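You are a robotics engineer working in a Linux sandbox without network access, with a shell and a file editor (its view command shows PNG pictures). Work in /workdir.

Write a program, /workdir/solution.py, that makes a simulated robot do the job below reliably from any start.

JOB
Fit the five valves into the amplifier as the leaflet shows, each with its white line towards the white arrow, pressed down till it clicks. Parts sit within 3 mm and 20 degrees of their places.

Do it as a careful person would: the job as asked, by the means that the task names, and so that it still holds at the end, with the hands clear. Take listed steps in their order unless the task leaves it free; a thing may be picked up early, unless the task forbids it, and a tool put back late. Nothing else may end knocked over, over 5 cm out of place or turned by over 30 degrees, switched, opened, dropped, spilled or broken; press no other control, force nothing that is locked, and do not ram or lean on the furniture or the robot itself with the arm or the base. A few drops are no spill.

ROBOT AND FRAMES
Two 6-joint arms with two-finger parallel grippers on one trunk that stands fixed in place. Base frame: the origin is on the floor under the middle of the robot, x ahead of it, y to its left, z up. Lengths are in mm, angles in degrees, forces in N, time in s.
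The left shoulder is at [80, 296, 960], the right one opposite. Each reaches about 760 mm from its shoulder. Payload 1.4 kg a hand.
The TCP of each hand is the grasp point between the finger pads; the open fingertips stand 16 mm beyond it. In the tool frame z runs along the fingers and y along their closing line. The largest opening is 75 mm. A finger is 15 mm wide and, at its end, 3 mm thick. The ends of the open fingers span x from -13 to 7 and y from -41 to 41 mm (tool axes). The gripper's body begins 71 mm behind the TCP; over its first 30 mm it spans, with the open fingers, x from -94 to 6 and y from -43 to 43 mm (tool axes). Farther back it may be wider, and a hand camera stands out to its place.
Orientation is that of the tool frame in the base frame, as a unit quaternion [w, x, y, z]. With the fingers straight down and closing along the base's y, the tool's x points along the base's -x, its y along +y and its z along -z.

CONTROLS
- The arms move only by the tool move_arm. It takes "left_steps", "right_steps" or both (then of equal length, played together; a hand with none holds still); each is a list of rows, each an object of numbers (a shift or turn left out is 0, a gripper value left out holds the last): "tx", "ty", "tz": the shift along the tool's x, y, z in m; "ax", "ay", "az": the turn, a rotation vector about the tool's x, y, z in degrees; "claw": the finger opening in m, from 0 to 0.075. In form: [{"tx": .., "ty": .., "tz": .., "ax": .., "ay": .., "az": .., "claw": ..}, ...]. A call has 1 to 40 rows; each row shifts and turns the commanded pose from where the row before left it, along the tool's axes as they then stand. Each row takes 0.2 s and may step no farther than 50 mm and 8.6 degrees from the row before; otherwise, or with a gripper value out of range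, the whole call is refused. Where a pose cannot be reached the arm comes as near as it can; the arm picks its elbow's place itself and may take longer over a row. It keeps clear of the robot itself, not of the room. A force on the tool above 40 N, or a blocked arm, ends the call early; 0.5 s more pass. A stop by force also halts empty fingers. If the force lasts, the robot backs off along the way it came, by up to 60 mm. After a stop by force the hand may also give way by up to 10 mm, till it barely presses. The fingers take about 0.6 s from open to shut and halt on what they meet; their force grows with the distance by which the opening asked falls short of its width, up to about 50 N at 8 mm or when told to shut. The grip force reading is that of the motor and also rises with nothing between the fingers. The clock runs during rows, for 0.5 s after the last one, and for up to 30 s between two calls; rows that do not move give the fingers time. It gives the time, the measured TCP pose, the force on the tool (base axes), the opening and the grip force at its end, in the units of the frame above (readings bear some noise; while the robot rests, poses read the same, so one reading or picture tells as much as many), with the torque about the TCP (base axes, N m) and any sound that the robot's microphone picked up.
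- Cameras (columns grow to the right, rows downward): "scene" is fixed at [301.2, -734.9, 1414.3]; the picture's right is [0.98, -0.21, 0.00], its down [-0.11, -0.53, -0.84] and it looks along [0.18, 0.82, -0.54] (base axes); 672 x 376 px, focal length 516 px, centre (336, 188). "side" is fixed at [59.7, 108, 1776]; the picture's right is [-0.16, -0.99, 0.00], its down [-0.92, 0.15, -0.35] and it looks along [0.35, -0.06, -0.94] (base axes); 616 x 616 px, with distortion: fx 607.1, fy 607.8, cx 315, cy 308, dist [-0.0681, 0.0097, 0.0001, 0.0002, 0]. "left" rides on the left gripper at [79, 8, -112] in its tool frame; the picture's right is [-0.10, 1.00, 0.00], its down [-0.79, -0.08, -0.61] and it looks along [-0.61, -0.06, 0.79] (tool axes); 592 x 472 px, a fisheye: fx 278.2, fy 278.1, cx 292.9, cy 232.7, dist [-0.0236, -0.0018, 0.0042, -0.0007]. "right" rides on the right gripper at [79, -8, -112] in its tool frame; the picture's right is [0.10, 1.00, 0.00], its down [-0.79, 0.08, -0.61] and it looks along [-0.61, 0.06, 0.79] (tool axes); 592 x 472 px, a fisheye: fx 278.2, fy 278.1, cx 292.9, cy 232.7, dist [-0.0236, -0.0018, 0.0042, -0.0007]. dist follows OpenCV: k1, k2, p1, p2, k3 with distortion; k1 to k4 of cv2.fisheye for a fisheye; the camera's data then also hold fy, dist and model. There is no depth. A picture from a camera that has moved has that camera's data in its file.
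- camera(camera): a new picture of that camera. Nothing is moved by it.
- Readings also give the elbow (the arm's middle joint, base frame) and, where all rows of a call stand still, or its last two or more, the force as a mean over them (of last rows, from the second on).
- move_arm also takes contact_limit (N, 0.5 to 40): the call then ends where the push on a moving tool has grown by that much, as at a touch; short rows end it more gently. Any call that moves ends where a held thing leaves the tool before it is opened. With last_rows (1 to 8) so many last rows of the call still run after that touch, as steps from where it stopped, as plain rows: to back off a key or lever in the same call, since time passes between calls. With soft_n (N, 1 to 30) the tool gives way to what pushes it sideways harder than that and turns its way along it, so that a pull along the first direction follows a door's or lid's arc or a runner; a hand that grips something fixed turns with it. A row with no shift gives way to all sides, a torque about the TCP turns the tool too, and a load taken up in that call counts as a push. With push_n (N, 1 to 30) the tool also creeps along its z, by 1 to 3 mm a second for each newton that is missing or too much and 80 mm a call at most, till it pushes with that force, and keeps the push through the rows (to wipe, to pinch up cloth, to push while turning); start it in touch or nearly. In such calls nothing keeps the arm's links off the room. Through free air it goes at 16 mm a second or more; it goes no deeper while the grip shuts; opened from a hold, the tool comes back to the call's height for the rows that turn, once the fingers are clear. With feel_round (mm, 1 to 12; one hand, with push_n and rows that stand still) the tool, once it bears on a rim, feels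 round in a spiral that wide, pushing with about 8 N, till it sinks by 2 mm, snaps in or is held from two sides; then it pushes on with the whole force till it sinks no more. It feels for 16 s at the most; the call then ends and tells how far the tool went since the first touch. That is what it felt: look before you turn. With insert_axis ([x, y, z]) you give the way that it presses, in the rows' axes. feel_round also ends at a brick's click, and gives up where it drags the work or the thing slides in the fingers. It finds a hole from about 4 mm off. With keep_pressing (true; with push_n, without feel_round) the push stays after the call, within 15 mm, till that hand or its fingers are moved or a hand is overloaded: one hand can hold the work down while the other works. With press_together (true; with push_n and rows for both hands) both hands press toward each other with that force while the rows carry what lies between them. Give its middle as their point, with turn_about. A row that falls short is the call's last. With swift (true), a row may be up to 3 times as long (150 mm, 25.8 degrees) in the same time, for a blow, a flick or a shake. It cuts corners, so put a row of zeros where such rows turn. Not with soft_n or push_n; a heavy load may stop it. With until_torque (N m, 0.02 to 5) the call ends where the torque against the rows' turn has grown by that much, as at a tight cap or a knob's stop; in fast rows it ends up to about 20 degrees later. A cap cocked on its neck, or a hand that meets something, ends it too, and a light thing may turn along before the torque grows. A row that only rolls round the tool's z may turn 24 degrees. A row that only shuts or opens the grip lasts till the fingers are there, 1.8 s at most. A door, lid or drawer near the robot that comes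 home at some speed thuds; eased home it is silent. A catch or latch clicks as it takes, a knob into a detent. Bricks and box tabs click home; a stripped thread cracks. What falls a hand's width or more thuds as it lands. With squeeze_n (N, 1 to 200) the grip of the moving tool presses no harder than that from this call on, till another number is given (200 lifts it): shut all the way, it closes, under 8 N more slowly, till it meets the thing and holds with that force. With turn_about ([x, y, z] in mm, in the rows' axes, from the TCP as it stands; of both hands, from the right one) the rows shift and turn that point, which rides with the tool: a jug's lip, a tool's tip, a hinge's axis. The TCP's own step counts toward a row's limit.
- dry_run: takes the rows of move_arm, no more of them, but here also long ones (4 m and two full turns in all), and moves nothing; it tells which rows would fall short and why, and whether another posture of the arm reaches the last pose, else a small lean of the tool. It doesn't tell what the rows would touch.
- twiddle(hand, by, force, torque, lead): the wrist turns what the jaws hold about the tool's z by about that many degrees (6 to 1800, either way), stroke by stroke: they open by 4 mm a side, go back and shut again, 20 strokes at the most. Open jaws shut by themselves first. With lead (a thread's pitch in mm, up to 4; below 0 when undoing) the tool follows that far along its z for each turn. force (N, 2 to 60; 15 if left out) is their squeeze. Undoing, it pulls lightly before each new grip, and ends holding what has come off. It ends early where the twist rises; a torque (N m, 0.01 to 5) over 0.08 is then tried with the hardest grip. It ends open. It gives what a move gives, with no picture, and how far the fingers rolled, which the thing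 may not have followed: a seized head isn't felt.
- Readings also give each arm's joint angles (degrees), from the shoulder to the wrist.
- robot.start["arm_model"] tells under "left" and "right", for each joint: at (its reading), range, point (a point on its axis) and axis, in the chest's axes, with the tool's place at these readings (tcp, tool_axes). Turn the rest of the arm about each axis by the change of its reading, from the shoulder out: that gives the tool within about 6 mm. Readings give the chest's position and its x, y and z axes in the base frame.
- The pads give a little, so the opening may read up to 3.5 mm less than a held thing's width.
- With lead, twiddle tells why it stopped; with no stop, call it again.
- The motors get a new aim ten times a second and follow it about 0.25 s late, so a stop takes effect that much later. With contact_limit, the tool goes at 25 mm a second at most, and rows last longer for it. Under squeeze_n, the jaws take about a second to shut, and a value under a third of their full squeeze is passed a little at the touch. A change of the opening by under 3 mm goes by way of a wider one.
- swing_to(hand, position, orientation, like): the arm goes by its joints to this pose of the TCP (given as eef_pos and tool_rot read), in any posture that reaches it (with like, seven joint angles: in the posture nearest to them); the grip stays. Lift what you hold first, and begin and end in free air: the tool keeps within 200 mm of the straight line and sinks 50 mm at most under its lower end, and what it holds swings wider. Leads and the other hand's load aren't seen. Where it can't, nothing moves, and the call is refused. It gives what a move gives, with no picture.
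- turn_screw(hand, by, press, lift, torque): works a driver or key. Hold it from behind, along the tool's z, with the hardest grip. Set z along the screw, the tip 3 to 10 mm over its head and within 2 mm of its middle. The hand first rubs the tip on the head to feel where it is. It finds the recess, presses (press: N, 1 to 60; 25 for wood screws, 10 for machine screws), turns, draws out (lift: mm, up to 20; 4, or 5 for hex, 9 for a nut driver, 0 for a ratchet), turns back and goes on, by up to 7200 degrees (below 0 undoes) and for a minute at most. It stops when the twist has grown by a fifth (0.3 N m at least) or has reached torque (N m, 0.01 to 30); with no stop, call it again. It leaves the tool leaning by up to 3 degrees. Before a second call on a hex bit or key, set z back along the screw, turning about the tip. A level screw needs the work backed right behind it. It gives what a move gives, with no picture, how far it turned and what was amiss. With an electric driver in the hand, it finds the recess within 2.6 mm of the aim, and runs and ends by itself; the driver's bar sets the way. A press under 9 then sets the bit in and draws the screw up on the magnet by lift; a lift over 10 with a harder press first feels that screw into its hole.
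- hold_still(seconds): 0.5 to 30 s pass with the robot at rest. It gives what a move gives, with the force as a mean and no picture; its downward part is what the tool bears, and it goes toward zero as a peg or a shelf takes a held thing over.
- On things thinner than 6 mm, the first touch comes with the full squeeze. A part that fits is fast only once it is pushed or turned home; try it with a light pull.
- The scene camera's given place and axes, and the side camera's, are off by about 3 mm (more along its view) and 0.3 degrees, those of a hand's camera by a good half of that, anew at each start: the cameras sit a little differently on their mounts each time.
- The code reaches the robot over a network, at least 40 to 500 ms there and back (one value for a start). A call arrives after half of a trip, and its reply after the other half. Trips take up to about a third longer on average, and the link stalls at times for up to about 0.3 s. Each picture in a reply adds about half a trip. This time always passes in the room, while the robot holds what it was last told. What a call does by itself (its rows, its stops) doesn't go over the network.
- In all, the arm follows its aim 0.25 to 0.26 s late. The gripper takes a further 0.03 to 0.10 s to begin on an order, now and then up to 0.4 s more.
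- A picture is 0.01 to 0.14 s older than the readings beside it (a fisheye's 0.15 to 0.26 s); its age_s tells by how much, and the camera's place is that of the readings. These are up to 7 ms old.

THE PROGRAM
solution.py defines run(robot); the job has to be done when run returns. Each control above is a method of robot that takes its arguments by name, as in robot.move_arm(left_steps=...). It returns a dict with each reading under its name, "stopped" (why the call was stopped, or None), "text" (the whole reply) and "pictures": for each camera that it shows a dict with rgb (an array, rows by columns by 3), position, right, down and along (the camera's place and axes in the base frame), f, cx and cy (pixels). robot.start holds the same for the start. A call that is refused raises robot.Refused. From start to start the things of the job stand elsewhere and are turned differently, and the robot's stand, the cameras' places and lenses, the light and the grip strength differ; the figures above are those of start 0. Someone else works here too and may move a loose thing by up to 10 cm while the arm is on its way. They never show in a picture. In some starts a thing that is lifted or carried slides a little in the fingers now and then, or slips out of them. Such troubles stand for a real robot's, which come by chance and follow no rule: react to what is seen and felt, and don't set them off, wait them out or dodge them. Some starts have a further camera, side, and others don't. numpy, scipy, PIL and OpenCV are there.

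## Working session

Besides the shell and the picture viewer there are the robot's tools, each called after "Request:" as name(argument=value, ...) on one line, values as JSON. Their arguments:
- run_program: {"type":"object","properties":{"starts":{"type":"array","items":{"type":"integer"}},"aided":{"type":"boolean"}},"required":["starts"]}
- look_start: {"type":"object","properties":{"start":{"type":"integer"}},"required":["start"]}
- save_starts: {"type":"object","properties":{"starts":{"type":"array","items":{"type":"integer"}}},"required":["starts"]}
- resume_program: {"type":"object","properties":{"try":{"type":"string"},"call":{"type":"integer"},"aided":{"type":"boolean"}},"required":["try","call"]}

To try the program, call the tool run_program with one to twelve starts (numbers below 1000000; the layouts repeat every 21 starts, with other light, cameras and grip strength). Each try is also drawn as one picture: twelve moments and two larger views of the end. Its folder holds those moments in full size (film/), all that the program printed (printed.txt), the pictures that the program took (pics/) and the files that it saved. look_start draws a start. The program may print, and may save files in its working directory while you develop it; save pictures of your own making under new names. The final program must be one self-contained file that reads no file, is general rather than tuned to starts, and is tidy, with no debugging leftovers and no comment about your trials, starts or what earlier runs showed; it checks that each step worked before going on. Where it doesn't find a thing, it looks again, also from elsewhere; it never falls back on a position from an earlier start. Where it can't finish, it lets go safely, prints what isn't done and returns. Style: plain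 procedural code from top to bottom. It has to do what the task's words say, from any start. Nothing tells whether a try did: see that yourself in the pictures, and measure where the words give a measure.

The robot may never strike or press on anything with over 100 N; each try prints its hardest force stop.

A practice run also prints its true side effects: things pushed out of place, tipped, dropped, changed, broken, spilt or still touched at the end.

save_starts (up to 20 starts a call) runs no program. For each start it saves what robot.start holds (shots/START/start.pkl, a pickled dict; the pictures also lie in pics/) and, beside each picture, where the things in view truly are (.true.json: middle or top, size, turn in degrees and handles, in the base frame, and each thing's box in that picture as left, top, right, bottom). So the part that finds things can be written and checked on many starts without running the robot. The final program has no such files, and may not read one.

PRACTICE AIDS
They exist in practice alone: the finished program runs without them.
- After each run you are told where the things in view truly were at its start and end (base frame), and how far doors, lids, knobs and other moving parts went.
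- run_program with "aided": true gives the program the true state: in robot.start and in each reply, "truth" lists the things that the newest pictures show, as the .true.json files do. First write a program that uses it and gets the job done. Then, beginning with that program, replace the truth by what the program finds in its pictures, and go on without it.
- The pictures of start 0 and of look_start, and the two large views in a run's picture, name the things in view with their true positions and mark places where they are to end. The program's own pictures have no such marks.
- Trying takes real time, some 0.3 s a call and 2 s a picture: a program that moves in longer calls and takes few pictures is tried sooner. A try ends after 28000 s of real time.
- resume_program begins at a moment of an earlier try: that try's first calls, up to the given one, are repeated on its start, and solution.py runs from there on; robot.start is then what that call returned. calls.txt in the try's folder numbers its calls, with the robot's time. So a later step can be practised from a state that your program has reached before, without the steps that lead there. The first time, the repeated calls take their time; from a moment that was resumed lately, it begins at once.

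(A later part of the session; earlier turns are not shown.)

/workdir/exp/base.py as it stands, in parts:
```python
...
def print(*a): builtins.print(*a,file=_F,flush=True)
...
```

```bash
cd /workdir && ls runs | tail -15; sed -n 95,232p runs/026_start172/log.txt | cut -c1-210 | sed -E 's/ +/ /g'
```

```text
025_start179
025_start183
025_start186
026_start172
026_start186
026_start196
026_start197
026_start198
026_start201
026_start202
026_start203
026_start205
026_start206
026_start208
026_start209
 273.1 plan_insert left 1
 273.1 plan_insert -> [inf, '[-1. 0.1 0. ]']
 273.1 put_down left [416.2 -58.2 760. ] [0. 0. 1.] [-1. -0.1 0. ]
 279.8 pic 35 l [414. -59.9 832.6] 
 279.8 load [-108.3 30. -34.4] ax [0.8 0.4] ln 5 [0.53, 0.53] g [23.8 0.3 40.6] w 19.6 err [-1.6 -0.6 4.6] tilt 2 z 781 dyaw 1
 283.9 pic 36 l [415.8 -57.6 823.3] 
 283.9 load [-106.2 32.3 -43.3] ax [0.7 0.5] ln 6 [0.56, 0.55] g [23.6 -0.3 40.3] w 19.6 err [-0.5 -0.3 5.7] tilt 1 z 771 dyaw 2
 287.8 touch_down left 44
 298.6 let_go left 55.8
 303.6 advance ('small', array([416.2, -57.8, 760. ])) 1
 303.6 inspect right ('small', array([416.2, -57.8, 760. ])) 34.2
 320.5 pic 37 r [387.3 -75.5 880.8] 
 320.5 see sm [416.3 -58.5 760.5] [ 0.2 -0.6] [0.5] True err [-2.5 -2.6 0.5] tilt 0 z 760 dyaw -3
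 320.5 plan ('small', array([416.3, -58.5, 760.5])) ..
 320.5 plan -> [1.1, 'right', 'az10/t30', None]
 320.5 pick_up right ('small', array([416.3, -58.5, 760.5])) az10/t30
 329.6 pic 38 r [416.6 -58.8 841.3] 
 329.6 see sm [416. -55.8 761.1] [ 0.1 -0.1] [0.45] True err [-2.9 0.3 1.1] tilt 0 z 760 dyaw -1
 333.6 pic 39 r [417.9 -55.4 821.8] 
 333.6 see sm [417.4 -56. 762.5] [-0.3 -0.2] [0.44] True err [-1.6 0.1 2.5] tilt 0 z 760 dyaw -1
 337.4 pic 40 r [417.5 -57.3 812.1] 
 337.4 see sm [417.9 -57.2 762.9] [-0.2 -0.1] [0.45] True err [-1. -1.1 2.9] tilt 0 z 760 dyaw -1
 345.4 pic 41 r [414.7 -56.9 844.8] 
 345.4 load [-106.8 33.1 -27.2] ax [-0.9 1.3] ln 3 [0.52, 0.53] g [26.5 -0.1 44.6] w 20.0 err [-1.9 -0. 1.8] tilt 2 z 791 dyaw 0
 345.4 plan_staging right ..
 345.4 plan_staging -> [9.5, '[416.2 -58.2 760. ]', '[-1. 0.1 0. ]']
 345.4 plan_insert right 1
 345.4 plan_insert -> [0.6, '[-1. -0. 0.]']
 345.4 insert right 1 [-1. -0. 0.]
 359.3 pic 42 l [415. 10.5 961.3] reg35 q0.66 s1.00 [-2.5 1.3 6.5] [0.5 0.4 0.2]
 359.3 land right [521.2 -90. 820. ] [-1. -0. 0.]
 359.3 pic 43 r [520.2 -92.5 896.2] reg35 q0.70 s1.00 [-0.7 -0.3 -0.4] [-0.2 -0. 0.1]
 359.3 pic 44 l [415.1 10.7 962. ] reg15 q0.64 s1.00 [0.2 0.1 0.8] [0. 0.3 0.1]
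 359.3 load [-1.3 -0.8 23.7] ax [ 0.7 -0.1] ln -1 [0.42, 0.43] g [25.9 0.4 45.6] w 20.0 err [ 0.4 0.1 -0.3] tilt 1 z 843 dyaw 0
 365.4 pic 45 r [519.7 -92.4 883.2] reg15 q0.70 s0.99 [-0.7 0.5 0.6] [0.2 0.1 0.1]
 365.4 pic 46 l [413.9 11.6 962.2] reg15 q0.65 s1.00 [-1.4 0. 0.9] [ 0.1 -0.1 -0. ]
 365.4 load [ 0.9 -0. 10. ] ax [-1.3 -0.8] ln -0 [0.42, 0.42] g [24.3 0.9 47.5] w 19.9 err [ 1.6 0.6 -1. ] tilt 1 z 831 dyaw -1
 369.5 pic 47 r [519.5 -92.7 874.3] reg15 q0.68 s0.96 [ 1. -1.8 0.2] [-0. -0.1 -0.2]
 369.5 pic 48 l [414.6 11.6 961.2] reg15 q0.65 s0.98 [ 0.7 -0. -1. ] [ 0. 0. -0.1]
 369.5 load [ 0.2 -0.3 0.8] ax [-0.8 -0.4] ln -0 [0.46, 0.46] g [25.2 0.8 47.2] w 19.9 err [ 1.1 0.5 -1.2] tilt 0 z 822 dyaw -1
 369.5 press_home right [521.2 -90. 820. ] [-1. -0. 0.]
 372.8 press 1 bend 3 [-0.1 -0.9 -1.5] [ 0.4 -0.6 -0.4] [-5.3, -3.1, 1.7]
 374.4 press 3 bend 5 [-0.5 -0.4 -2.8] [ 0.2 -0.4 -0.3] [-4.5, -2.6, 5.2]
 375.9 press 5 bend 6 [-0.6 -1.1 -4.9] [ 0.2 -0.2 -0.4] [-4.1, -2.1, 6.5]
 377.4 press 7 bend 8 [-1.1 -0.4 -5.8] [ 0.1 -0.1 -0.2] [-3.1, -2.0, 9.9]
 378.9 press 9 bend 10 [-1.4 -0.6 -7. ] [ 0.1 -0. -0.2] [-1.1, -0.5, 12.7]
 378.9 pic 49 r [520.4 -92.1 868. ] reg15 q0.69 s0.91 [1.7 0.6 1.6] [ 0.1 -0.4 -0.3]
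 378.9 pic 50 l [414.4 10.7 959.1] reg15 q0.62 s0.94 [-0.1 -1. -1. ] [-0.2 -0.2 0. ]
 378.9 load [-0.7 -0.4 -4.5] ax [2.3 1.1] ln 0 [0.43, 0.43] g [26. 0.5 45.6] w 19.9 err [0.7 0.1 2.5] tilt 1 z 813 dyaw 0
 382.2 press 11 bend 13 [ 0.3 -0.5 -7.8] [-0.3 0.2 0.2] [-0.9, -0.2, 14.0]
 383.7 press 13 bend 15 [-0.5 0.1 -8.6] [-0.3 0.1 0.3] [-0.1, 0.3, 18.0]
 385.4 press 24 bend 26 [ -5.2 -2.2 -17.8] [-0.9 1.5 0.4] [-0.4, 0.0, 25.8]
 387.6 pic 51 r [519.1 -93.4 865.2] reg15 q0.67 s0.94 [-1.7 -0.4 -2.3] [-0.1 0.4 0.2]
 387.6 pic 52 l [414.7 11.1 957.6] reg15 q0.66 s0.92 [ 0.6 0.1 -0.8] [-0. -0. 0.]
 387.6 load [ 1.5 0.7 -7.4] ax [-2.9 -2.3] ln 0 [0.49, 0.49] g [25.2 1.8 46.5] w 19.8 err [ 1.4 0.5 -0.5] tilt 2 z 813 dyaw 0
 387.6 land right [521.2 -90. 820. ] [-1. -0. 0.]
 387.6 pic 53 r [519.1 -93.5 865.2] reg15 q0.69 s0.91 [ 0. -0. 0.] [0. 0. 0.]
 387.6 pic 54 l [415.3 11. 957.5] reg15 q0.67 s0.92 [ 0.6 -0.1 -0.1] [-0. 0.1 -0.1]
 387.6 load [ 1.5 0.8 -7.4] ax [-2.9 -2.6] ln 0 [0.49, 0.49] g [25.2 1.9 46.5] w 19.8 err [ 1.4 0.5 -0.5] tilt 2 z 813 dyaw 0
 387.6 press_home right [521.2 -90. 820. ] [-1. -0. 0.]
 392.7 press 1 bend 4 [ 0. 0.3 -8.5] [ 1.2 -1. 0.2] [-6.7, -3.5, 2.6]
 394.3 press 3 bend 5 [-0.1 0.6 -8.7] [ 0.8 -0.5 0.2] [-5.7, -2.8, 4.7]
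 395.8 press 5 bend 7 [ 0.4 -0.2 -8.7] [ 0.7 -0.4 0.1] [-4.4, -3.0, 7.0]
 397.3 press 7 bend 9 [-0.5 0.4 -9.7] [ 0.7 -0.2 0.2] [-6.2, -3.3, 9.0]
 398.8 press 9 bend 10 [ -0.1 0.6 -10. ] [ 0.6 -0.2 0.2] [-5.4, -2.9, 11.3]
 398.8 pic 55 r [521.5 -91.9 865.3] reg15 q0.69 s0.90 [ 1.4 -0.6 2.4] [ 0. -0.2 -0.2]
 398.8 pic 56 l [414.9 11.3 956.8] reg15 q0.67 s0.93 [-0. -0.1 0.8] [-0.1 -0. 0. ]
 398.8 load [ 1.3 0.5 -8. ] ax [ 0.5 -0.4] ln -0 [0.47, 0.47] g [25.8 1.9 46.7] w 19.8 err [ 1.8 0.3 -1. ] tilt 1 z 813 dyaw 0
 402.1 press 11 bend 12 [ 0.6 -0.8 -9.1] [0.3 0.3 0. ] [-1.1, -0.6, 14.7]
 403.6 press 13 bend 15 [ 0.6 0.1 -8.9] [0.4 0.2 0.1] [0.5, 0.8, 19.3]
 405.3 press 24 bend 25 [ -4.8 -3.5 -18.7] [-0.2 1.4 0.1] [-1.4, -1.0, 24.9]
 407.5 pic 57 r [520.7 -92.1 864.9] reg15 q0.67 s0.94 [-0.7 -0.2 -2.4] [-0.1 0.3 0.2]
 407.5 pic 58 l [414.1 11.8 957.2] reg15 q0.67 s0.92 [-1. 0.8 0.1] [0.2 0.2 0. ]
 407.5 load [ 1. 0.7 -8.1] ax [-0.1 -1.1] ln -0 [0.47, 0.47] g [25.9 2.1 46.3] w 19.8 err [ 1.3 0.1 -1.1] tilt 0 z 813 dyaw 0
 407.5 land right [521.2 -90. 820. ] [-1. -0. 0.]
 407.5 pic 59 r [520.8 -92.1 864.9] reg15 q0.69 s0.91 [ 0. 0. -0.] [-0. 0. 0.]
 407.5 pic 60 l [414.4 11.6 956.7] reg15 q0.65 s0.92 [ 0.3 -0.2 -0.5] [-0.1 -0. -0. ]
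 407.5 load [ 0.8 0.6 -8.1] ax [ 0.3 -1. ] ln -0 [0.48, 0.48] g [26. 2.1 46.3] w 19.8 err [ 1.3 0.1 -1.2] tilt 0 z 813 dyaw 0
 407.5 press_home right [521.2 -90. 820. ] [-1. -0. 0.]
 412.6 press 1 bend 2 [ 0.9 -0.1 -8.1] [ 0.7 0.1 -0.5] [-0.4, -1.9, 3.7]
 414.2 press 3 bend 4 [ 0.9 -0.4 -8.5] [ 0.6 0.1 -0.6] [3.6, 0.8, 7.4]
 415.7 press 5 bend 6 [ 0.8 -0.5 -9.3] [ 0.5 0.2 -0.5] [1.3, -0.1, 8.4]
 417.2 press 7 bend 8 [ 0.4 -0.5 -10.2] [ 0.5 0.2 -0.4] [1.2, 0.1, 13.3]
 418.7 press 9 bend 10 [ -0.3 -0.2 -10.7] [ 0.4 0.2 -0.3] [-0.8, -1.6, 13.8]
 418.7 pic 61 r [520.4 -91.8 864.9] reg15 q0.70 s0.89 [1. 0. 2.6] [ 0.2 -0.3 -0.2]
 418.7 pic 62 l [414.8 11.8 955.7] reg15 q0.63 s0.92 [1. 0.1 0.4] [-0.2 -0.2 0. ]
 418.7 load [ 1.4 0.7 -8.4] ax [ 0.1 -0.8] ln -1 [0.47, 0.47] g [25.7 2.3 46.8] w 19.8 err [ 1.7 0.3 -1.4] tilt 0 z 813 dyaw -1
 422.3 press 11 bend 13 [ 1.4 -0.4 -8.8] [ 0.6 0. -1.1] [0.2, -0.7, 15.9]
 423.8 press 13 bend 15 [ 0.9 0.4 -8.8] [ 0.7 -0. -0.7] [-0.4, 0.3, 17.9]
 425.5 press 24 bend 25 [ -4. -2.1 -18.4] [-0.1 1.2 -0.6] [1.0, 1.0, 25.9]
 427.6 pic 63 r [520.2 -91.4 864.6] reg15 q0.67 s0.94 [-1.4 0.8 -2.6] [-0.2 0.1 0.3]
 427.6 pic 64 l [414.4 11.7 955.1] reg15 q0.67 s0.91 [-0.4 -0.1 -0.7] [ 0.1 -0. -0.1]
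 427.6 load [ 1.4 0.5 -8.2] ax [-0.4 -0.6] ln -1 [0.47, 0.47] g [26. 1.8 46. ] w 19.8 err [ 1.5 0.3 -1.2] tilt 0 z 813 dyaw -1
 427.6 land right [521.2 -90. 820. ] [-1. -0. 0.]
 427.6 pic 65 r [520.2 -91.3 864.6] reg15 q0.69 s0.91 [ 0. 0. -0.] [-0. 0. -0.]
 427.6 pic 66 l [414.4 11.7 955.2] reg15 q0.66 s0.92 [-0. 0. 0.1] [0. 0. 0.]
 427.6 load [ 1.5 0.6 -8.1] ax [-0.6 -0.6] ln -1 [0.5, 0.5] g [25.8 1.8 45.9] w 19.8 err [ 1.5 0.3 -1.1] tilt 0 z 813 dyaw -1
 427.6 press_home right [521.2 -90. 820. ] [-1. -0. 0.]
 433.0 press 1 bend 3 [ 1.3 -0.2 -8.8] [ 0.5 -0.6 -0.7] [-1.6, -1.9, 3.7]
 434.6 press 3 bend 5 [ 0.8 0.9 -8.8] [ 0.5 -0.6 -0.5] [-0.7, -0.9, 7.5]
 436.1 press 5 bend 7 [ 0.7 0.1 -9. ] [ 0.5 -0.4 -0.5] [-3.2, -0.7, 7.6]
 437.6 press 7 bend 9 [ 0.5 -0. -9.9] [ 0.4 -0.4 -0.4] [-2.9, -2.8, 9.7]
 439.1 press 9 bend 11 [ 0.1 -0.3 -10.4] [ 0.4 -0.3 -0.4] [-2.4, -1.7, 12.1]
 439.1 pic 67 r [520.5 -91.7 864.8] reg15 q0.70 s0.90 [ 1.2 -0. 2.5] [ 0. -0.2 -0.3]
 439.1 pic 68 l [415.1 11.3 954.1] reg15 q0.66 s0.92 [ 0.8 -0.5 -0.7] [-0.1 0. -0.1]
 439.1 load [ 1.3 0.5 -8.1] ax [-0.1 -0.4] ln -1 [0.47, 0.47] g [26.3 2.3 45.9] w 19.8 err [ 1.5 0.3 -1.1] tilt 1 z 813 dyaw -1
 442.7 press 11 bend 13 [ 1. 0.3 -8.2] [ 0.4 -0.1 -0.7] [-1.6, 0.0, 13.7]
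 444.2 press 13 bend 15 [ 0.4 -0.1 -9.6] [ 0.3 0.1 -0.7] [-1.6, -0.8, 16.5]
 445.9 press 24 bend 25 [ -4.2 -2.5 -18.3] [-0.4 1.3 -0.6] [-0.1, -0.4, 26.3]
 448.1 pic 69 r [520.6 -91.5 864.7] reg15 q0.67 s0.94 [-1.4 -0.1 -2.7] [-0. 0.3 0.2]
 448.1 pic 70 l [414.7 11.8 954.6] reg15 q0.65 s0.91 [-0.4 0.5 1.3] [0. 0. 0.1]
 448.1 load [ 1.2 0.5 -8. ] ax [-0.1 -0.2] ln -0 [0.48, 0.48] g [26.6 2.1 45.5] w 19.8 err [ 1.5 0.4 -1. ] tilt 1 z 813 dyaw 0
 448.1 land right [521.2 -90. 820. ] [-1. -0. 0.]
 448.1 pic 71 r [520.6 -91.5 864.7] reg15 q0.70 s0.91 [ 0. 0. -0.1] [-0. 0. -0.]
 448.1 pic 72 l [414.4 11.8 954.5] reg15 q0.65 s0.92 [-0.2 0. -0.1] [ 0. -0.1 0. ]
 448.1 load [ 1.1 0.5 -8. ] ax [ 0.3 -0.3] ln -0 [0.48, 0.48] g [26.7 2.1 45.4] w 19.8 err [ 1.5 0.4 -1. ] tilt 1 z 813 dyaw 0
 448.1 press_home right [521.2 -90. 820. ] [-1. -0. 0.]
 453.5 press 1 bend 2 [ 0.8 1.1 -8.5] [0.3 0.3 0.1] [2.0, 0.1, 6.4]
 455.1 press 3 bend 4 [ 0.8 0.7 -9.3] [0.1 0.4 0. ] [2.8, 0.7, 8.9]
 456.6 press 5 bend 6 [ 0.2 1.1 -10.1] [0.1 0.2 0.1] [1.0, -0.2, 11.4]
 458.1 press 7 bend 8 [ 0.5 0.5 -10.1] [0.2 0.3 0. ] [0.4, 0.1, 11.7]
 459.6 press 9 bend 11 [ -0.5 1. -11.1] [0.1 0.4 0.1] [1.4, 1.0, 14.1]
 459.6 pic 73 r [520.3 -91.4 864.6] reg15 q0.68 s0.88 [ 1.6 -0.6 3. ] [-0. -0.4 -0.2]
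 459.6 pic 74 l [414. 11.9 954.6] reg15 q0.65 s0.92 [-0.5 -0. 0.1] [0. 0. 0.2]
 459.6 load [ 1.3 0.6 -8. ] ax [-0.1 -0.4] ln -1 [0.45, 0.45] g [26.5 2.2 45.5] w 19.8 err [ 1.5 0.4 -1. ] tilt 1 z 813 dyaw -1
 463.4 press 11 bend 13 [ 1.1 0.1 -8.4] [ 0.3 -0.1 -0.6] [-0.7, -0.5, 14.1]
 464.9 press 13 bend 15 [ 0.6 -0.1 -9. ] [ 0.3 -0. -0.6] [0.9, -0.1, 17.6]
 466.6 press 24 bend 26 [ -4.6 -2.7 -18.7] [-0.5 1.4 -0.5] [-0.7, -1.2, 26.0]
 468.8 pic 75 r [520.4 -91.7 864.7] reg15 q0.67 s0.95 [-1.5 -0.4 -3. ] [-0. 0.5 0.2]
 468.8 pic 76 l [414.1 12.2 954.1] reg15 q0.63 s0.92 [-0.2 0.5 -0.8] [ 0.1 0.1 -0.1]
 468.8 load [ 1.3 0.8 -8.3] ax [ 0.3 -0.6] ln -1 [0.47, 0.47] g [26.9 2.6 45.7] w 19.8 err [ 1.7 0.5 -1.3] tilt 1 z 813 dyaw -1
 468.8 insert -> False
 468.8 advance -> False
 468.8 free_hand left
 472.8 free_hand right
 479.6 HEARD pop
 482.6 pic 77 r [518.8 -92.4 891.8] reg15 q0.70 s0.99 [-0.6 1.1 -1.1] [-0.2 0. 0. ]
 482.6 load [-0.8 -0.7 19. ] ax [0.6 0.7] ln -1 [0.49, 0.49] g [26.9 2.3 45.4] w 19.8 err [ 1.8 -0.4 -1. ] tilt 1 z 840 dyaw -1
```

```bash
cd /workdir && ls runs/026_start172 | head; head -5 runs/026_start172/calls.txt; grep -nE '37[5-9]\.|38[0-3]\.' runs/026_start172/calls.txt | cut -c1-200; grep -c -i -E 'snap|heard' runs/026_start172/calls.txt; cat runs/026_start172/printed.txt | head -20; sed -n 30,75p runs/026_start198/log.txt | cut -c1-210 | sed -E 's/ +/ /g'
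```

```text
calls.txt
film
film.png
log.pkl
log.txt
pics
printed.txt
solution.py
1 1.1 s move_arm
2 3.8 s move_arm
3 4.7 s move_arm
4 8.1 s move_arm
5 8.2 s camera
171:171 375.9 s move_arm
172:172 377.4 s move_arm
173:173 378.9 s move_arm
174:174 379.1 s camera
175:175 379.6 s camera
176:176 382.2 s move_arm
177:177 383.7 s move_arm
0
All five valves have clicked home.
 165.0 pic 15 l [374.7 176.4 829. ] 
 165.0 see sm [375. 177.1 781.9] [-0.3 -0.6] [0.52] True err [-2.8 -2.1 0.9] tilt 0 z 781 dyaw -1
 173.8 pic 16 l [376.3 175. 861.1] 
 173.8 load [-145.4 173.6 -5.7] ax [-0.7 -0.7] ln 25 [0.52, 0.53] g [23. 0.4 40.7] w 19.8 err [-1.9 -2.3 2.3] tilt 0 z 812 dyaw 0
 173.8 plan_staging left ..
 173.8 plan_staging -> [9.9, '[417.5 -8. 760. ]', '[-1. -0.1 0. ]']
 173.8 plan_insert left 0
 173.8 plan_insert -> [1.4, '[-1. -0. 0.]']
 173.8 insert left 0 [-1. -0. 0.]
 190.6 pic 17 r [ 513.8 -149.7 947.6] reg35 q0.79 s0.75 [ 0.9 -4.8 -1.8] [-0.4 0.3 -0.1]
 190.6 land left [522.4 2.3 820. ] [-1. -0. 0.]
 190.6 pic 18 l [525.3 2.9 902. ] reg35 q0.69 s1.00 [ 0.9 1.5 -2.5] [-0.1 0.2 0. ]
 190.6 pic 19 r [ 513.7 -149.8 947.6] reg15 q0.79 s0.76 [-0.1 -0.1 0.1] [ 0. -0. -0.]
 190.6 load [ 5.3 -0.3 32.8] ax [1.2 0.3] ln -1 [0.29, 0.3] g [23. 0.1 43.6] w 19.8 err [ 1.2 -0.1 -1.2] tilt 1 z 854 dyaw -2
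 198.3 pic 20 l [519.2 3.3 881.1] reg15 q0.68 s1.00 [-0.4 -0. -1.8] [ 0. 0.1 -0.1]
 198.3 pic 21 r [ 513.3 -149.7 947.9] reg15 q0.79 s0.76 [-0. 0.2 0.7] [-0.1 -0.1 0. ]
 198.3 load [-0.6 0.9 13.2] ax [-0.9 -0. ] ln 1 [0.42, 0.42] g [22.8 0.5 42.2] w 19.8 err [ 0.3 -0.1 -0.8] tilt 1 z 833 dyaw -1
 204.1 pic 22 l [520.3 2.7 876. ] reg15 q0.65 s1.00 [-0.1 -0.1 0.3] [-0.2 -0.2 -0. ]
 204.1 pic 23 r [ 513. -149.7 948. ] reg15 q0.83 s0.75 [-0.7 -0. -0.7] [-0.1 0.1 -0. ]
 204.1 load [-0.4 -0.1 7.8] ax [ 1.4 -0.1] ln 1 [0.39, 0.39] g [24.2 0.2 41.7] w 19.8 err [ 0.6 -0.2 -1.2] tilt 2 z 828 dyaw -1
 208.7 pic 24 l [519.6 2.3 868.1] reg15 q0.64 s0.95 [-0.2 -0.4 1.9] [ 0.1 -0.1 -0.1]
 208.7 pic 25 r [ 513. -149.8 947.9] reg15 q0.81 s0.74 [ 0.3 -0. 0.3] [0.1 0. 0. ]
 208.7 load [-0.3 0.3 0.1] ax [-1.3 -0.3] ln 1 [0.37, 0.37] g [22.9 0.7 42.3] w 19.8 err [-0.6 0.1 0.1] tilt 1 z 820 dyaw -1
 208.7 press_home left [522.4 2.3 820. ] [-1. -0. 0.]
 213.0 press 1 bend 2 [-0.7 0.7 -1.5] [ 0.6 -0.8 0.6] [-8.9, 6.3, 1.2]
 214.7 press 3 bend 4 [-0.9 0.8 -2.5] [ 0.7 -0.6 0.5] [-5.8, 4.7, 3.8]
 216.4 press 5 bend 6 [-1. 0.3 -3.3] [ 0.6 -0.5 0.4] [-4.0, 3.0, 7.3]
 218.2 press 7 bend 8 [-1.3 0.5 -5.2] [ 0.8 -0.3 0.4] [-6.3, 4.6, 8.6]
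 219.9 press 9 bend 10 [-1.6 0.3 -6.1] [ 0.7 -0.2 0.3] [-3.2, 1.5, 12.1]
 219.9 pic 26 l [520. 2.4 863.6] reg15 q0.65 s0.92 [ 0.6 -0.3 1.7] [ 0.1 -0.4 0.1]
 219.9 pic 27 r [ 512.3 -149.8 948.3] reg15 q0.81 s0.71 [-0.2 -0.2 -0. ] [ 0. -0. 0.]
 219.9 load [ 0.3 0.1 -6.9] ax [-2.3 -0.3] ln 1 [0.39, 0.39] g [23.4 0.1 44.8] w 19.8 err [-0.5 -0. 0.1] tilt 0 z 813 dyaw 0
 224.3 press 11 bend 12 [ -1. -0. -10.5] [ 0.9 -0.8 0.6] [-6.6, 4.9, 11.6]
 226.0 press 13 bend 14 [ -1.2 -0.6 -10.9] [ 0.8 -0.6 0.5] [-6.9, 3.7, 14.4]
 228.0 press 24 bend 24 [ -5.4 1.7 -18.8] [1.5 0.7 0.4] [-1.7, 0.6, 26.0]
 230.4 pic 28 l [521.1 2.2 861. ] reg15 q0.63 s0.93 [-0. 0.9 -2.6] [-0.1 0.3 -0.1]
 230.4 pic 29 r [ 512.6 -149.6 948.5] reg15 q0.81 s0.66 [0.2 0.2 0.3] [-0. 0.1 -0. ]
 230.4 load [-0.1 0.1 -7. ] ax [-0. -0.4] ln 1 [0.42, 0.42] g [22.6 0.1 42.4] w 19.8 err [ 0.2 -0.1 -0. ] tilt 1 z 813 dyaw 0
 230.4 land left [522.4 2.3 820. ] [-1. -0. 0.]
 230.4 pic 30 l [521.1 2.2 861. ] reg15 q0.63 s0.92 [-0. 0. -0.] [0. 0. 0.]
 230.4 pic 31 r [ 512.5 -149.7 948.3] reg15 q0.80 s0.68 [-0.1 -0. -0.3] [ 0.1 -0. -0. ]
 230.4 load [-0.1 0.1 -7. ] ax [-0.2 -0.4] ln 1 [0.4, 0.4] g [22.5 0.1 42.3] w 19.8 err [ 0.1 -0.1 0. ] tilt 1 z 813 dyaw 0
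 230.4 press_home left [522.4 2.3 820. ] [-1. -0. 0.]
 237.3 press 1 bend 2 [ 0.5 1.3 -7.9] [ 0.4 -0.1 1. ] [0.7, -2.0, 5.1]
 239.1 press 3 bend 4 [ 0.3 0.3 -7.8] [ 0.4 -0.1 0.9] [1.8, -2.6, 8.7]
 240.8 press 5 bend 6 [ 0. 0.1 -8.8] [ 0.4 -0. 0.8] [-0.9, -0.3, 10.2]
```

```bash
cd /workdir && grep -h HEARD runs/02[3-6]*/log.txt | sed -E 's/^ *[0-9.]+ +//' | sort | uniq -c
```

```text
      2 HEARD pop
     99 HEARD snap
      2 HEARD thud
```

```bash
cd /workdir && cat > solution.py <<'EOF'
def run(robot):
    print('start', robot.start.get('heard'), robot.start['time_s'])
    for cam in ('right', 'left'):
        r = robot.camera(camera=cam)
        print('camera', list(r.keys()), repr(r['text'])[:600], r.get('heard'))
    r = robot.hold_still(seconds=0.5)
    print('still', r.get('heard'), r['time_s'])
    r = robot.hold_still(seconds=2)
    print('still', r.get('heard'), r['time_s'])
EOF
```

```text
(no output)
```

Request:
resume_program(try="026_start172", call=173)

```text
start 172: the program ran to its end; ended at 380 s after 4 calls; force stops 0; side effects: valve pre is still touched; picture: runs/027_start172/film.png
truly, at the start (base frame, mm): small preamp valve middle [383.0, 136.0, 809.0], turned -70.0 degrees; small preamp valve middle [392.0, 246.0, 809.0], turned -125.0 degrees; brown based power valve middle [387.0, 312.0, 803.0], turned -130.0 degrees; brown based power valve middle [548.0, 225.0, 803.0], turned -38.0 degrees; tall rectifier valve middle [533.0, 300.0, 814.0], turned -111.0 degrees; valve rack middle [432.0, 190.0, 774.0], turned -95.0 degrees; memory stick middle [595.0, 335.0, 764.0], turned 70.0 degrees; computer mouse middle [147.0, 593.0, 783.0], turned 8.0 degrees; valve amplifier middle [550.0, -150.0,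 815.0], turned -90.0 degrees; mouse button middle [135.0, 616.0, 794.0], slid to -0.0 (shut 0.0, open 1.0); scroll wheel middle [147.0, 629.0, 786.0], turned to 0.0 degrees (shut 0.0, open 360.0); guitar pick middle [680.0, 399.0, 760.0], turned 0.0 degrees
truly, at the end (base frame, mm): small preamp valve middle [527.0, -50.0, 841.0], turned -90.0 degrees; small preamp valve middle [527.0, -92.0, 841.0], turned -89.0 degrees; brown based power valve middle [387.0, 312.0, 803.0], turned -130.0 degrees; brown based power valve middle [548.0, 225.0, 803.0], turned -38.0 degrees; tall rectifier valve middle [533.0, 300.0, 814.0], turned -111.0 degrees; valve amplifier middle [550.0, -150.0, 815.0], turned -90.0 degrees; amplifier leaflet middle [775.0, -90.0, 893.0], turned -90.0 degrees; valve rack middle [432.0, 190.0, 774.0], turned -95.0 degrees; drive pedal footswitch middle [594.0, -365.0, 806.0], slid to -0.0 (shut 0.0, open 2.0); drive gain knob middle [666.0, -348.0, 803.0], turned to 135.0 degrees (shut 0.0, open 270.0); drive pedal middle [630.0, -365.0, 778.0], turned -90.0 degrees; drive tone knob middle [666.0, -382.0, 803.0], turned to 135.0 degrees (shut 0.0, open 270.0); patch lead plug middle [699.0, -381.0, 778.0], turned -90.0 degrees; echo time knob middle [666.0, -468.0, 803.0], turned to 135.0 degrees (shut 0.0, open 270.0); memory stick middle [595.0, 335.0, 764.0], turned 70.0 degrees; echo pedal middle [630.0, -485.0, 778.0], turned -90.0 degrees
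truly, parts that move: mouse button slides from 0 (shut) to 1 (open) mm: -0 at the start, -0 to -0 on the way, -0 at the end; scroll wheel turns from 0 (shut) to 360 (open) degrees: 0 at the start, 0 to 0 on the way, 0 at the end; drive pedal footswitch slides from 0 (shut) to 2 (open) mm: -0 at the start, -0 to -0 on the way, -0 at the end; drive gain knob turns from 0 (shut) to 270 (open) degrees: 135 at the start, 135 to 135 on the way, 135 at the end; drive tone knob turns from 0 (shut) to 270 (open) degrees: 135 at the start, 135 to 135 on the way, 135 at the end; echo pedal footswitch slides from 0 (shut) to 2 (open) mm: -0 at the start, -0 to -0 on the way, -0 at the end; echo time knob turns from 0 (shut) to 270 (open) degrees: 135 at the start, 135 to 135 on the way, 135 at the end; echo mix knob turns from 0 (shut) to 270 (open) degrees: 135 at the start, 135 to 135 on the way, 135 at the end
start snap 374.9
camera ['stopped', 'text', 'taken', 'pictures'] 'taken' None
camera ['stopped', 'text', 'taken', 'pictures'] 'taken' None
still None 376.8
still None 379.5
```

```bash
cd /workdir && sed -n 20,125p runs/026_start209/log.txt | cut -c1-200 | sed -E 's/ +/ /g' | grep -v ' press [0-9]'
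```

```text
 133.4 see po [550. 208.9 756.9] [-0.3 0.5] [0.54] False err [-4.7 -0.3 -2.6] tilt 0 z 760 dyaw -3
 133.4 see re [316. 141.3 760.6] [1.1 0.6] [0.46] False err [0.8 0.8 0.6] tilt 0 z 760 dyaw -57
 133.4 see po [524.3 299.1 758.7] [-0.5 -0.7] [0.62] False err [-6. -2.4 -0.8] tilt 0 z 760 dyaw -18
 140.9 pic 12 l [405.1 108.5 900.8] reg35 q0.00 s0.00 [0. 0. 0.] [0. 0. 0.]
 140.9 see sm [381.8 120.7 781.3] [-0.7 0.5] [0.44] False err [-2.4 1.1 0.3] tilt 0 z 781 dyaw 17
 140.9 plan ('small', array([381.8, 120.7, 781.3])) ..
 140.9 plan -> [6.2, 'right', 'az80/t25', None]
 140.9 inspect right ('small', array([381.8, 120.7, 781.3])) 80.0
 160.3 pic 13 r [375.3 88.2 901.6] reg35 q0.00 s0.00 [0. 0. 0.] [0. 0. 0.]
 160.3 see sm [391.3 121.3 782. ] [0. 0.1] [0.55] False err [7.5 1.4 1. ] tilt 0 z 781 dyaw 55
 160.3 see sm [388.6 237.1 780.3] [ 0.2 -0. ] [0.44] False err [ 7.8 7.2 -0.7] tilt 0 z 781 dyaw -144
 160.3 plan ('small', array([391.3, 121.3, 782. ])) ..
 160.3 plan -> [1.8, 'right', 'az80/t30', None]
 160.3 pick_up right ('small', array([391.3, 121.3, 782. ])) az80/t30
 171.2 pic 14 r [391.3 122.1 862.2] reg35 q0.00 s0.00 [0. 0. 0.] [0. 0. 0.]
 171.2 see sm [389.7 122.2 783.4] [ 0.9 -0.3] [0.57] False err [6.3 2.2 2.4] tilt 0 z 781 dyaw 129
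 175.4 pic 15 r [390.7 123.6 842.3] reg35 q0.00 s0.00 [0. 0. 0.] [0. 0. 0.]
 175.4 see sm [389.5 123.5 785.3] [ 0.9 -0.6] [0.48] False err [6.1 3.3 4.3] tilt 0 z 781 dyaw -157
 179.3 pic 16 r [390.3 124.7 837.4] reg35 q0.00 s0.00 [0. 0. 0.] [0. 0. 0.]
 179.3 see sm [390.3 122.7 784.7] [ 1. -0.5] [0.5] False err [6.9 2.6 3.7] tilt 0 z 781 dyaw -157
 183.1 pic 17 r [389.2 121.6 828.1] reg35 q0.00 s0.00 [0. 0. 0.] [0. 0. 0.]
 183.1 see sm [391.4 122.1 785. ] [0.8 0. ] [0.52] False err [8. 2.2 4. ] tilt 0 z 781 dyaw -157
 186.8 pic 18 r [390.8 121.6 831.2] reg35 q0.00 s0.00 [0. 0. 0.] [0. 0. 0.]
 186.8 see sm [391. 122.2 785. ] [ 0.6 -0.4] [0.52] False err [7.5 2.1 4. ] tilt 0 z 781 dyaw -157
 194.8 pic 19 r [389.3 119.9 857.6] reg35 q0.00 s0.00 [0. 0. 0.] [0. 0. 0.]
 194.8 load [-131.1 163.3 -8.2] ax [0.3 0.6] ln -131 [0.56, 0.56] g [22.5 0.8 39.9] w 19.8 err [6.8 1.3 4.8] tilt 1 z 807 dyaw -157
 194.8 plan_staging right ..
 194.8 plan_staging -> [10.0, '[ 381.1 -137.3 760. ]', '[ 0. -1. 0.]']
 194.8 put_down right [ 381.1 -137.3 760. ] [0. 0. 1.] [ 0. -1. 0.]
 202.8 pic 20 r [ 373.3 -136.1 832. ] reg35 q0.64 s0.67 [-3.9 -2.1 0.1] [-0.2 -0.4 0.6]
 202.8 load [-143.9 -92.1 -33. ] ax [-0.1 -0.3] ln 90 [0.46, 0.48] g [21.8 0.6 39.3] w 19.8 err [ 0.9 -1.2 1. ] tilt 2 z 785 dyaw -158
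 207.4 pic 21 r [ 378.7 -137.6 822.7] reg15 q0.63 s0.67 [ 0.3 -0.3 -0.6] [-0.1 -0.1 -0. ]
 207.4 load [-139. -93.7 -42.2] ax [0.5 0.1] ln 89 [0.48, 0.48] g [22. 0.5 39.2] w 19.7 err [ 1.1 -1.8 0.8] tilt 1 z 776 dyaw -158
 211.4 touch_down right 44
 225.2 let_go right 55.8
 230.6 advance ('small', array([ 379.1, -136.9, 760. ])) 0
 230.6 inspect right ('small', array([ 379.1, -136.9, 760. ])) 27.1
 237.2 pic 22 r [ 349.5 -153.1 881.7] 
 237.2 see sm [ 377.8 -136.5 760.2] [ 0.3 -0.3] [0.48] False err [-2.3 -1.3 0.2] tilt 0 z 760 dyaw -68
 243.7 pic 23 r [ 398.2 -124.3 875. ] reg35 q0.66 s0.76 [-0.4 0.6 -1.1] [-0.2 -0.1 0.1]
 243.7 see sm [ 378.8 -135.5 760.8] [0.7 0.1] [0.45] False err [-1.1 -0.1 0.8] tilt 0 z 760 dyaw -8
 243.7 plan ('small', array([ 378.8, -135.5, 760.8])) ..
 243.7 plan -> [6.3, 'right', 'az-70/t30', None]
 243.7 pick_up right ('small', array([ 378.8, -135.5, 760.8])) az-70/t30
 256.5 pic 24 r [ 378.7 -135.2 843.1] reg15 q0.63 s0.67 [-0.9 -2.1 0.9] [ 0.1 -0.5 -0.1]
 256.5 see sm [ 379.6 -136. 761. ] [ 0.8 -0. ] [0.51] False err [-0.3 -0.7 1. ] tilt 0 z 760 dyaw -12
 261.0 pic 25 r [ 378. -136.4 820.3] reg15 q0.63 s0.62 [-0.1 -0.1 -0. ] [ 0. -0.1 0. ]
 261.0 see sm [ 379.5 -135.9 761.3] [ 0.6 -0.4] [0.46] False err [-0.4 -0.8 1.3] tilt 0 z 760 dyaw -14
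 265.1 pic 26 r [ 380. -135.3 813.9] reg15 q0.63 s0.61 [-0.8 -0.3 -1. ] [-0.3 0.3 -0. ]
 265.1 see sm [ 379.4 -135.7 761.7] [ 0.9 -0.7] [0.47] False err [-0.4 -0.6 1.7] tilt 0 z 760 dyaw -18
 267.6 pic 27 r [ 379.6 -135.6 808.9] reg15 q0.65 s0.60 [-0. 0.7 1.2] [ 0.1 -0.2 0.4]
 267.6 see sm [ 379.4 -135.7 761.8] [ 0.9 -0.4] [0.46] False err [-0.4 -0.5 1.8] tilt 0 z 760 dyaw -174
 275.8 pic 28 r [ 379.5 -134.6 841.9] reg15 q0.64 s0.82 [ 0.1 0.1 -1.2] [-0. 0. -0.1]
 275.8 load [-138.6 -91.9 -24.3] ax [0.1 0. ] ln 73 [0.39, 0.4] g [21.5 1.4 40.9] w 19.8 err [0.7 0.3 1.7] tilt 0 z 794 dyaw -174
 275.8 plan_staging right ..
 275.8 plan_staging -> [10.0, '[ 383.4 -216.3 760. ]', '[-0.3 -1. -0. ]']
 275.8 put_down right [ 383.4 -216.3 760. ] [0. 0. 1.] [-0.3 -1. -0. ]
 280.4 pic 29 r [ 380.2 -215.4 834.9] reg35 q0.65 s0.61 [-1. -1.5 1.2] [-0.1 -0.5 0.1]
 280.4 load [-138.6 -173.2 -31.2] ax [-0.4 0.3] ln 72 [0.5, 0.51] g [21.3 0.7 41. ] w 19.8 err [-0.1 -0.2 1.8] tilt 1 z 787 dyaw -174
 284.8 pic 30 r [ 382.5 -214.1 824.4] reg15 q0.63 s0.61 [-1.1 0.5 -0.3] [-0.1 0.3 0.1]
 284.8 load [-137.4 -171.6 -41.9] ax [1.9 0.4] ln 73 [0.49, 0.49] g [21.7 0. 40.9] w 19.8 err [0.3 0.5 2.1] tilt 1 z 776 dyaw -174
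 289.0 touch_down right 44
 301.4 let_go right 55.8
 306.5 advance ('small', array([ 383. , -215.1, 760. ])) 0
 306.5 inspect right ('small', array([ 383. , -215.1, 760. ])) 14.7
 313.0 pic 31 r [ 361.9 -221.1 885.5] 
 313.0 see sm [ 381. -215.6 761. ] [0.4 0.6] [0.37] False err [-3.5 0.4 1. ] tilt 0 z 760 dyaw -9
 318.6 pic 32 r [ 405.4 -209.1 880.3] reg35 q0.66 s0.34 [0.4 0.1 0.9] [-0.2 -0.1 -0. ]
 318.6 see sm [ 382.5 -216.4 761.3] [-0.5 -0.2] [0.41] False err [-2.4 -0.7 1.3] tilt 0 z 760 dyaw -175
 318.6 plan ('small', array([ 382.5, -216.4, 761.3])) ..
 318.6 plan -> [0.6, 'right', 'az80/t30', None]
 318.6 pick_up right ('small', array([ 382.5, -216.4, 761.3])) az80/t30
 329.1 pic 33 r [ 381.4 -217.1 844.2] reg15 q0.65 s0.58 [-0.2 0.9 1.2] [0.1 0.5 0. ]
 329.1 see sm [ 383.1 -217. 762.4] [ 0.5 -0.1] [0.52] False err [-1.4 -1.3 2.4] tilt 0 z 760 dyaw 33
 333.4 pic 34 r [ 382.4 -217.7 822.1] reg15 q0.62 s0.50 [-0.7 -0.2 -0.5] [-0.1 -0. 0.1]
 333.4 see sm [ 383.5 -217.3 762. ] [ 0.5 -0.1] [0.5] False err [-1. -1.6 2. ] tilt 0 z 760 dyaw 33
 335.9 pic 35 r [ 384.3 -217.5 812.8] reg15 q0.60 s0.47 [ 0.7 -0.1 -0.4] [ 0.1 -0.2 0. ]
 335.9 see sm [ 383.5 -216.9 762.3] [ 0.9 -0.6] [0.5] False err [-0.8 -1.4 2.3] tilt 0 z 760 dyaw 33
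 339.7 pic 36 r [ 382.9 -216.2 809.3] reg15 q0.59 s0.46 [-1.1 0.5 0.8] [-0.2 0.3 -0.3]
 339.7 see sm [ 382.6 -216.9 762.5] [ 1.1 -0.1] [0.49] True err [-1.6 -1.2 2.5] tilt 0 z 760 dyaw -173
 348.0 pic 37 r [ 383.6 -216.7 842.4] reg15 q0.59 s0.88 [ 0.9 -0.4 -0.8] [ 0.1 -0. 0.1]
 348.0 load [-139.6 -173.9 -24.4] ax [ 1.8 -0.6] ln 84 [0.4, 0.46] g [24. 1.7 40.2] w 19.6 err [-1. -1.2 2.6] tilt 0 z 793 dyaw -162
 348.0 plan_staging right ..
 348.0 plan_staging -> [9.1, '[415.6 -55.1 760. ]', '[-1. 0.1 0. ]']
 348.0 plan_insert right 0
 348.0 plan_insert -> [1.3, '[-1. -0. 0.]']
 348.0 insert right 0 [-1. -0. 0.]
 362.3 pic 38 l [548.2 145.1 952.7] reg35 q0.50 s0.95 [-0.3 3.4 -2. ] [ 0.5 0.2 -0. ]
 362.3 land right [520.2 -43.1 820. ] [-1. -0. 0.]
 362.3 pic 39 r [517.7 -46.2 889.5] reg35 q0.68 s1.00 [-0.8 -0.2 -3.1] [ 0.1 -0.1 0.2]
 362.3 pic 40 l [548.4 145. 952.3] reg15 q0.50 s0.92 [ 0.2 -0.1 -0.4] [-0.1 0.1 -0. ]
 362.3 load [-1.6 -2.3 22.3] ax [-0.2 -0.4] ln 1 [0.25, 0.24] g [22.3 1.1 41.6] w 19.6 err [ 1.5 -0.4 -0.7] tilt 1 z 843 dyaw -161
 368.9 pic 41 r [521.3 -44.7 877.3] reg15 q0.67 s1.00 [ 0.5 -0.6 -0.6] [ 0.1 0.3 -0.1]
 368.9 pic 42 l [547.7 146.5 952.6] reg15 q0.50 s0.92 [-0.2 1.4 1.8] [ 0.1 -0.1 0.1]
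 368.9 load [ 0.2 -0.9 9.2] ax [ 2.6 -0.3] ln -1 [0.29, 0.29] g [24. 1. 41.7] w 19.6 err [ 1.7 -0. -1.8] tilt 1 z 830 dyaw -163
 373.2 pic 43 r [521.4 -44.1 868. ] reg15 q0.66 s0.96 [-0.2 -0.2 1.1] [ 0.1 -0.2 -0.2]
 373.2 pic 44 l [547.3 146.6 951.9] reg15 q0.50 s0.86 [-0.1 -1.1 -0. ] [-0. -0.2 0. ]
 373.2 load [ 1.1 0. -0.1] ax [ 1.7 -0.9] ln -1 [0.28, 0.29] g [23.6 1.3 41.9] w 19.6 err [ 2.2 -0.4 -1.1] tilt 1 z 821 dyaw -163
 373.2 press_home right [520.2 -43.1 820. ] [-1. -0. 0.]
 382.5 pic 45 r [519.7 -42.6 859.7] reg15 q0.66 s0.91 [1.3 0.8 2.3] [ 0.2 -0.5 0.1]
 382.5 pic 46 l [548.5 144. 948.6] reg15 q0.50 s0.68 [ 1.4 -2.7 -2. ] [-0.2 0.4 -0.2]
```

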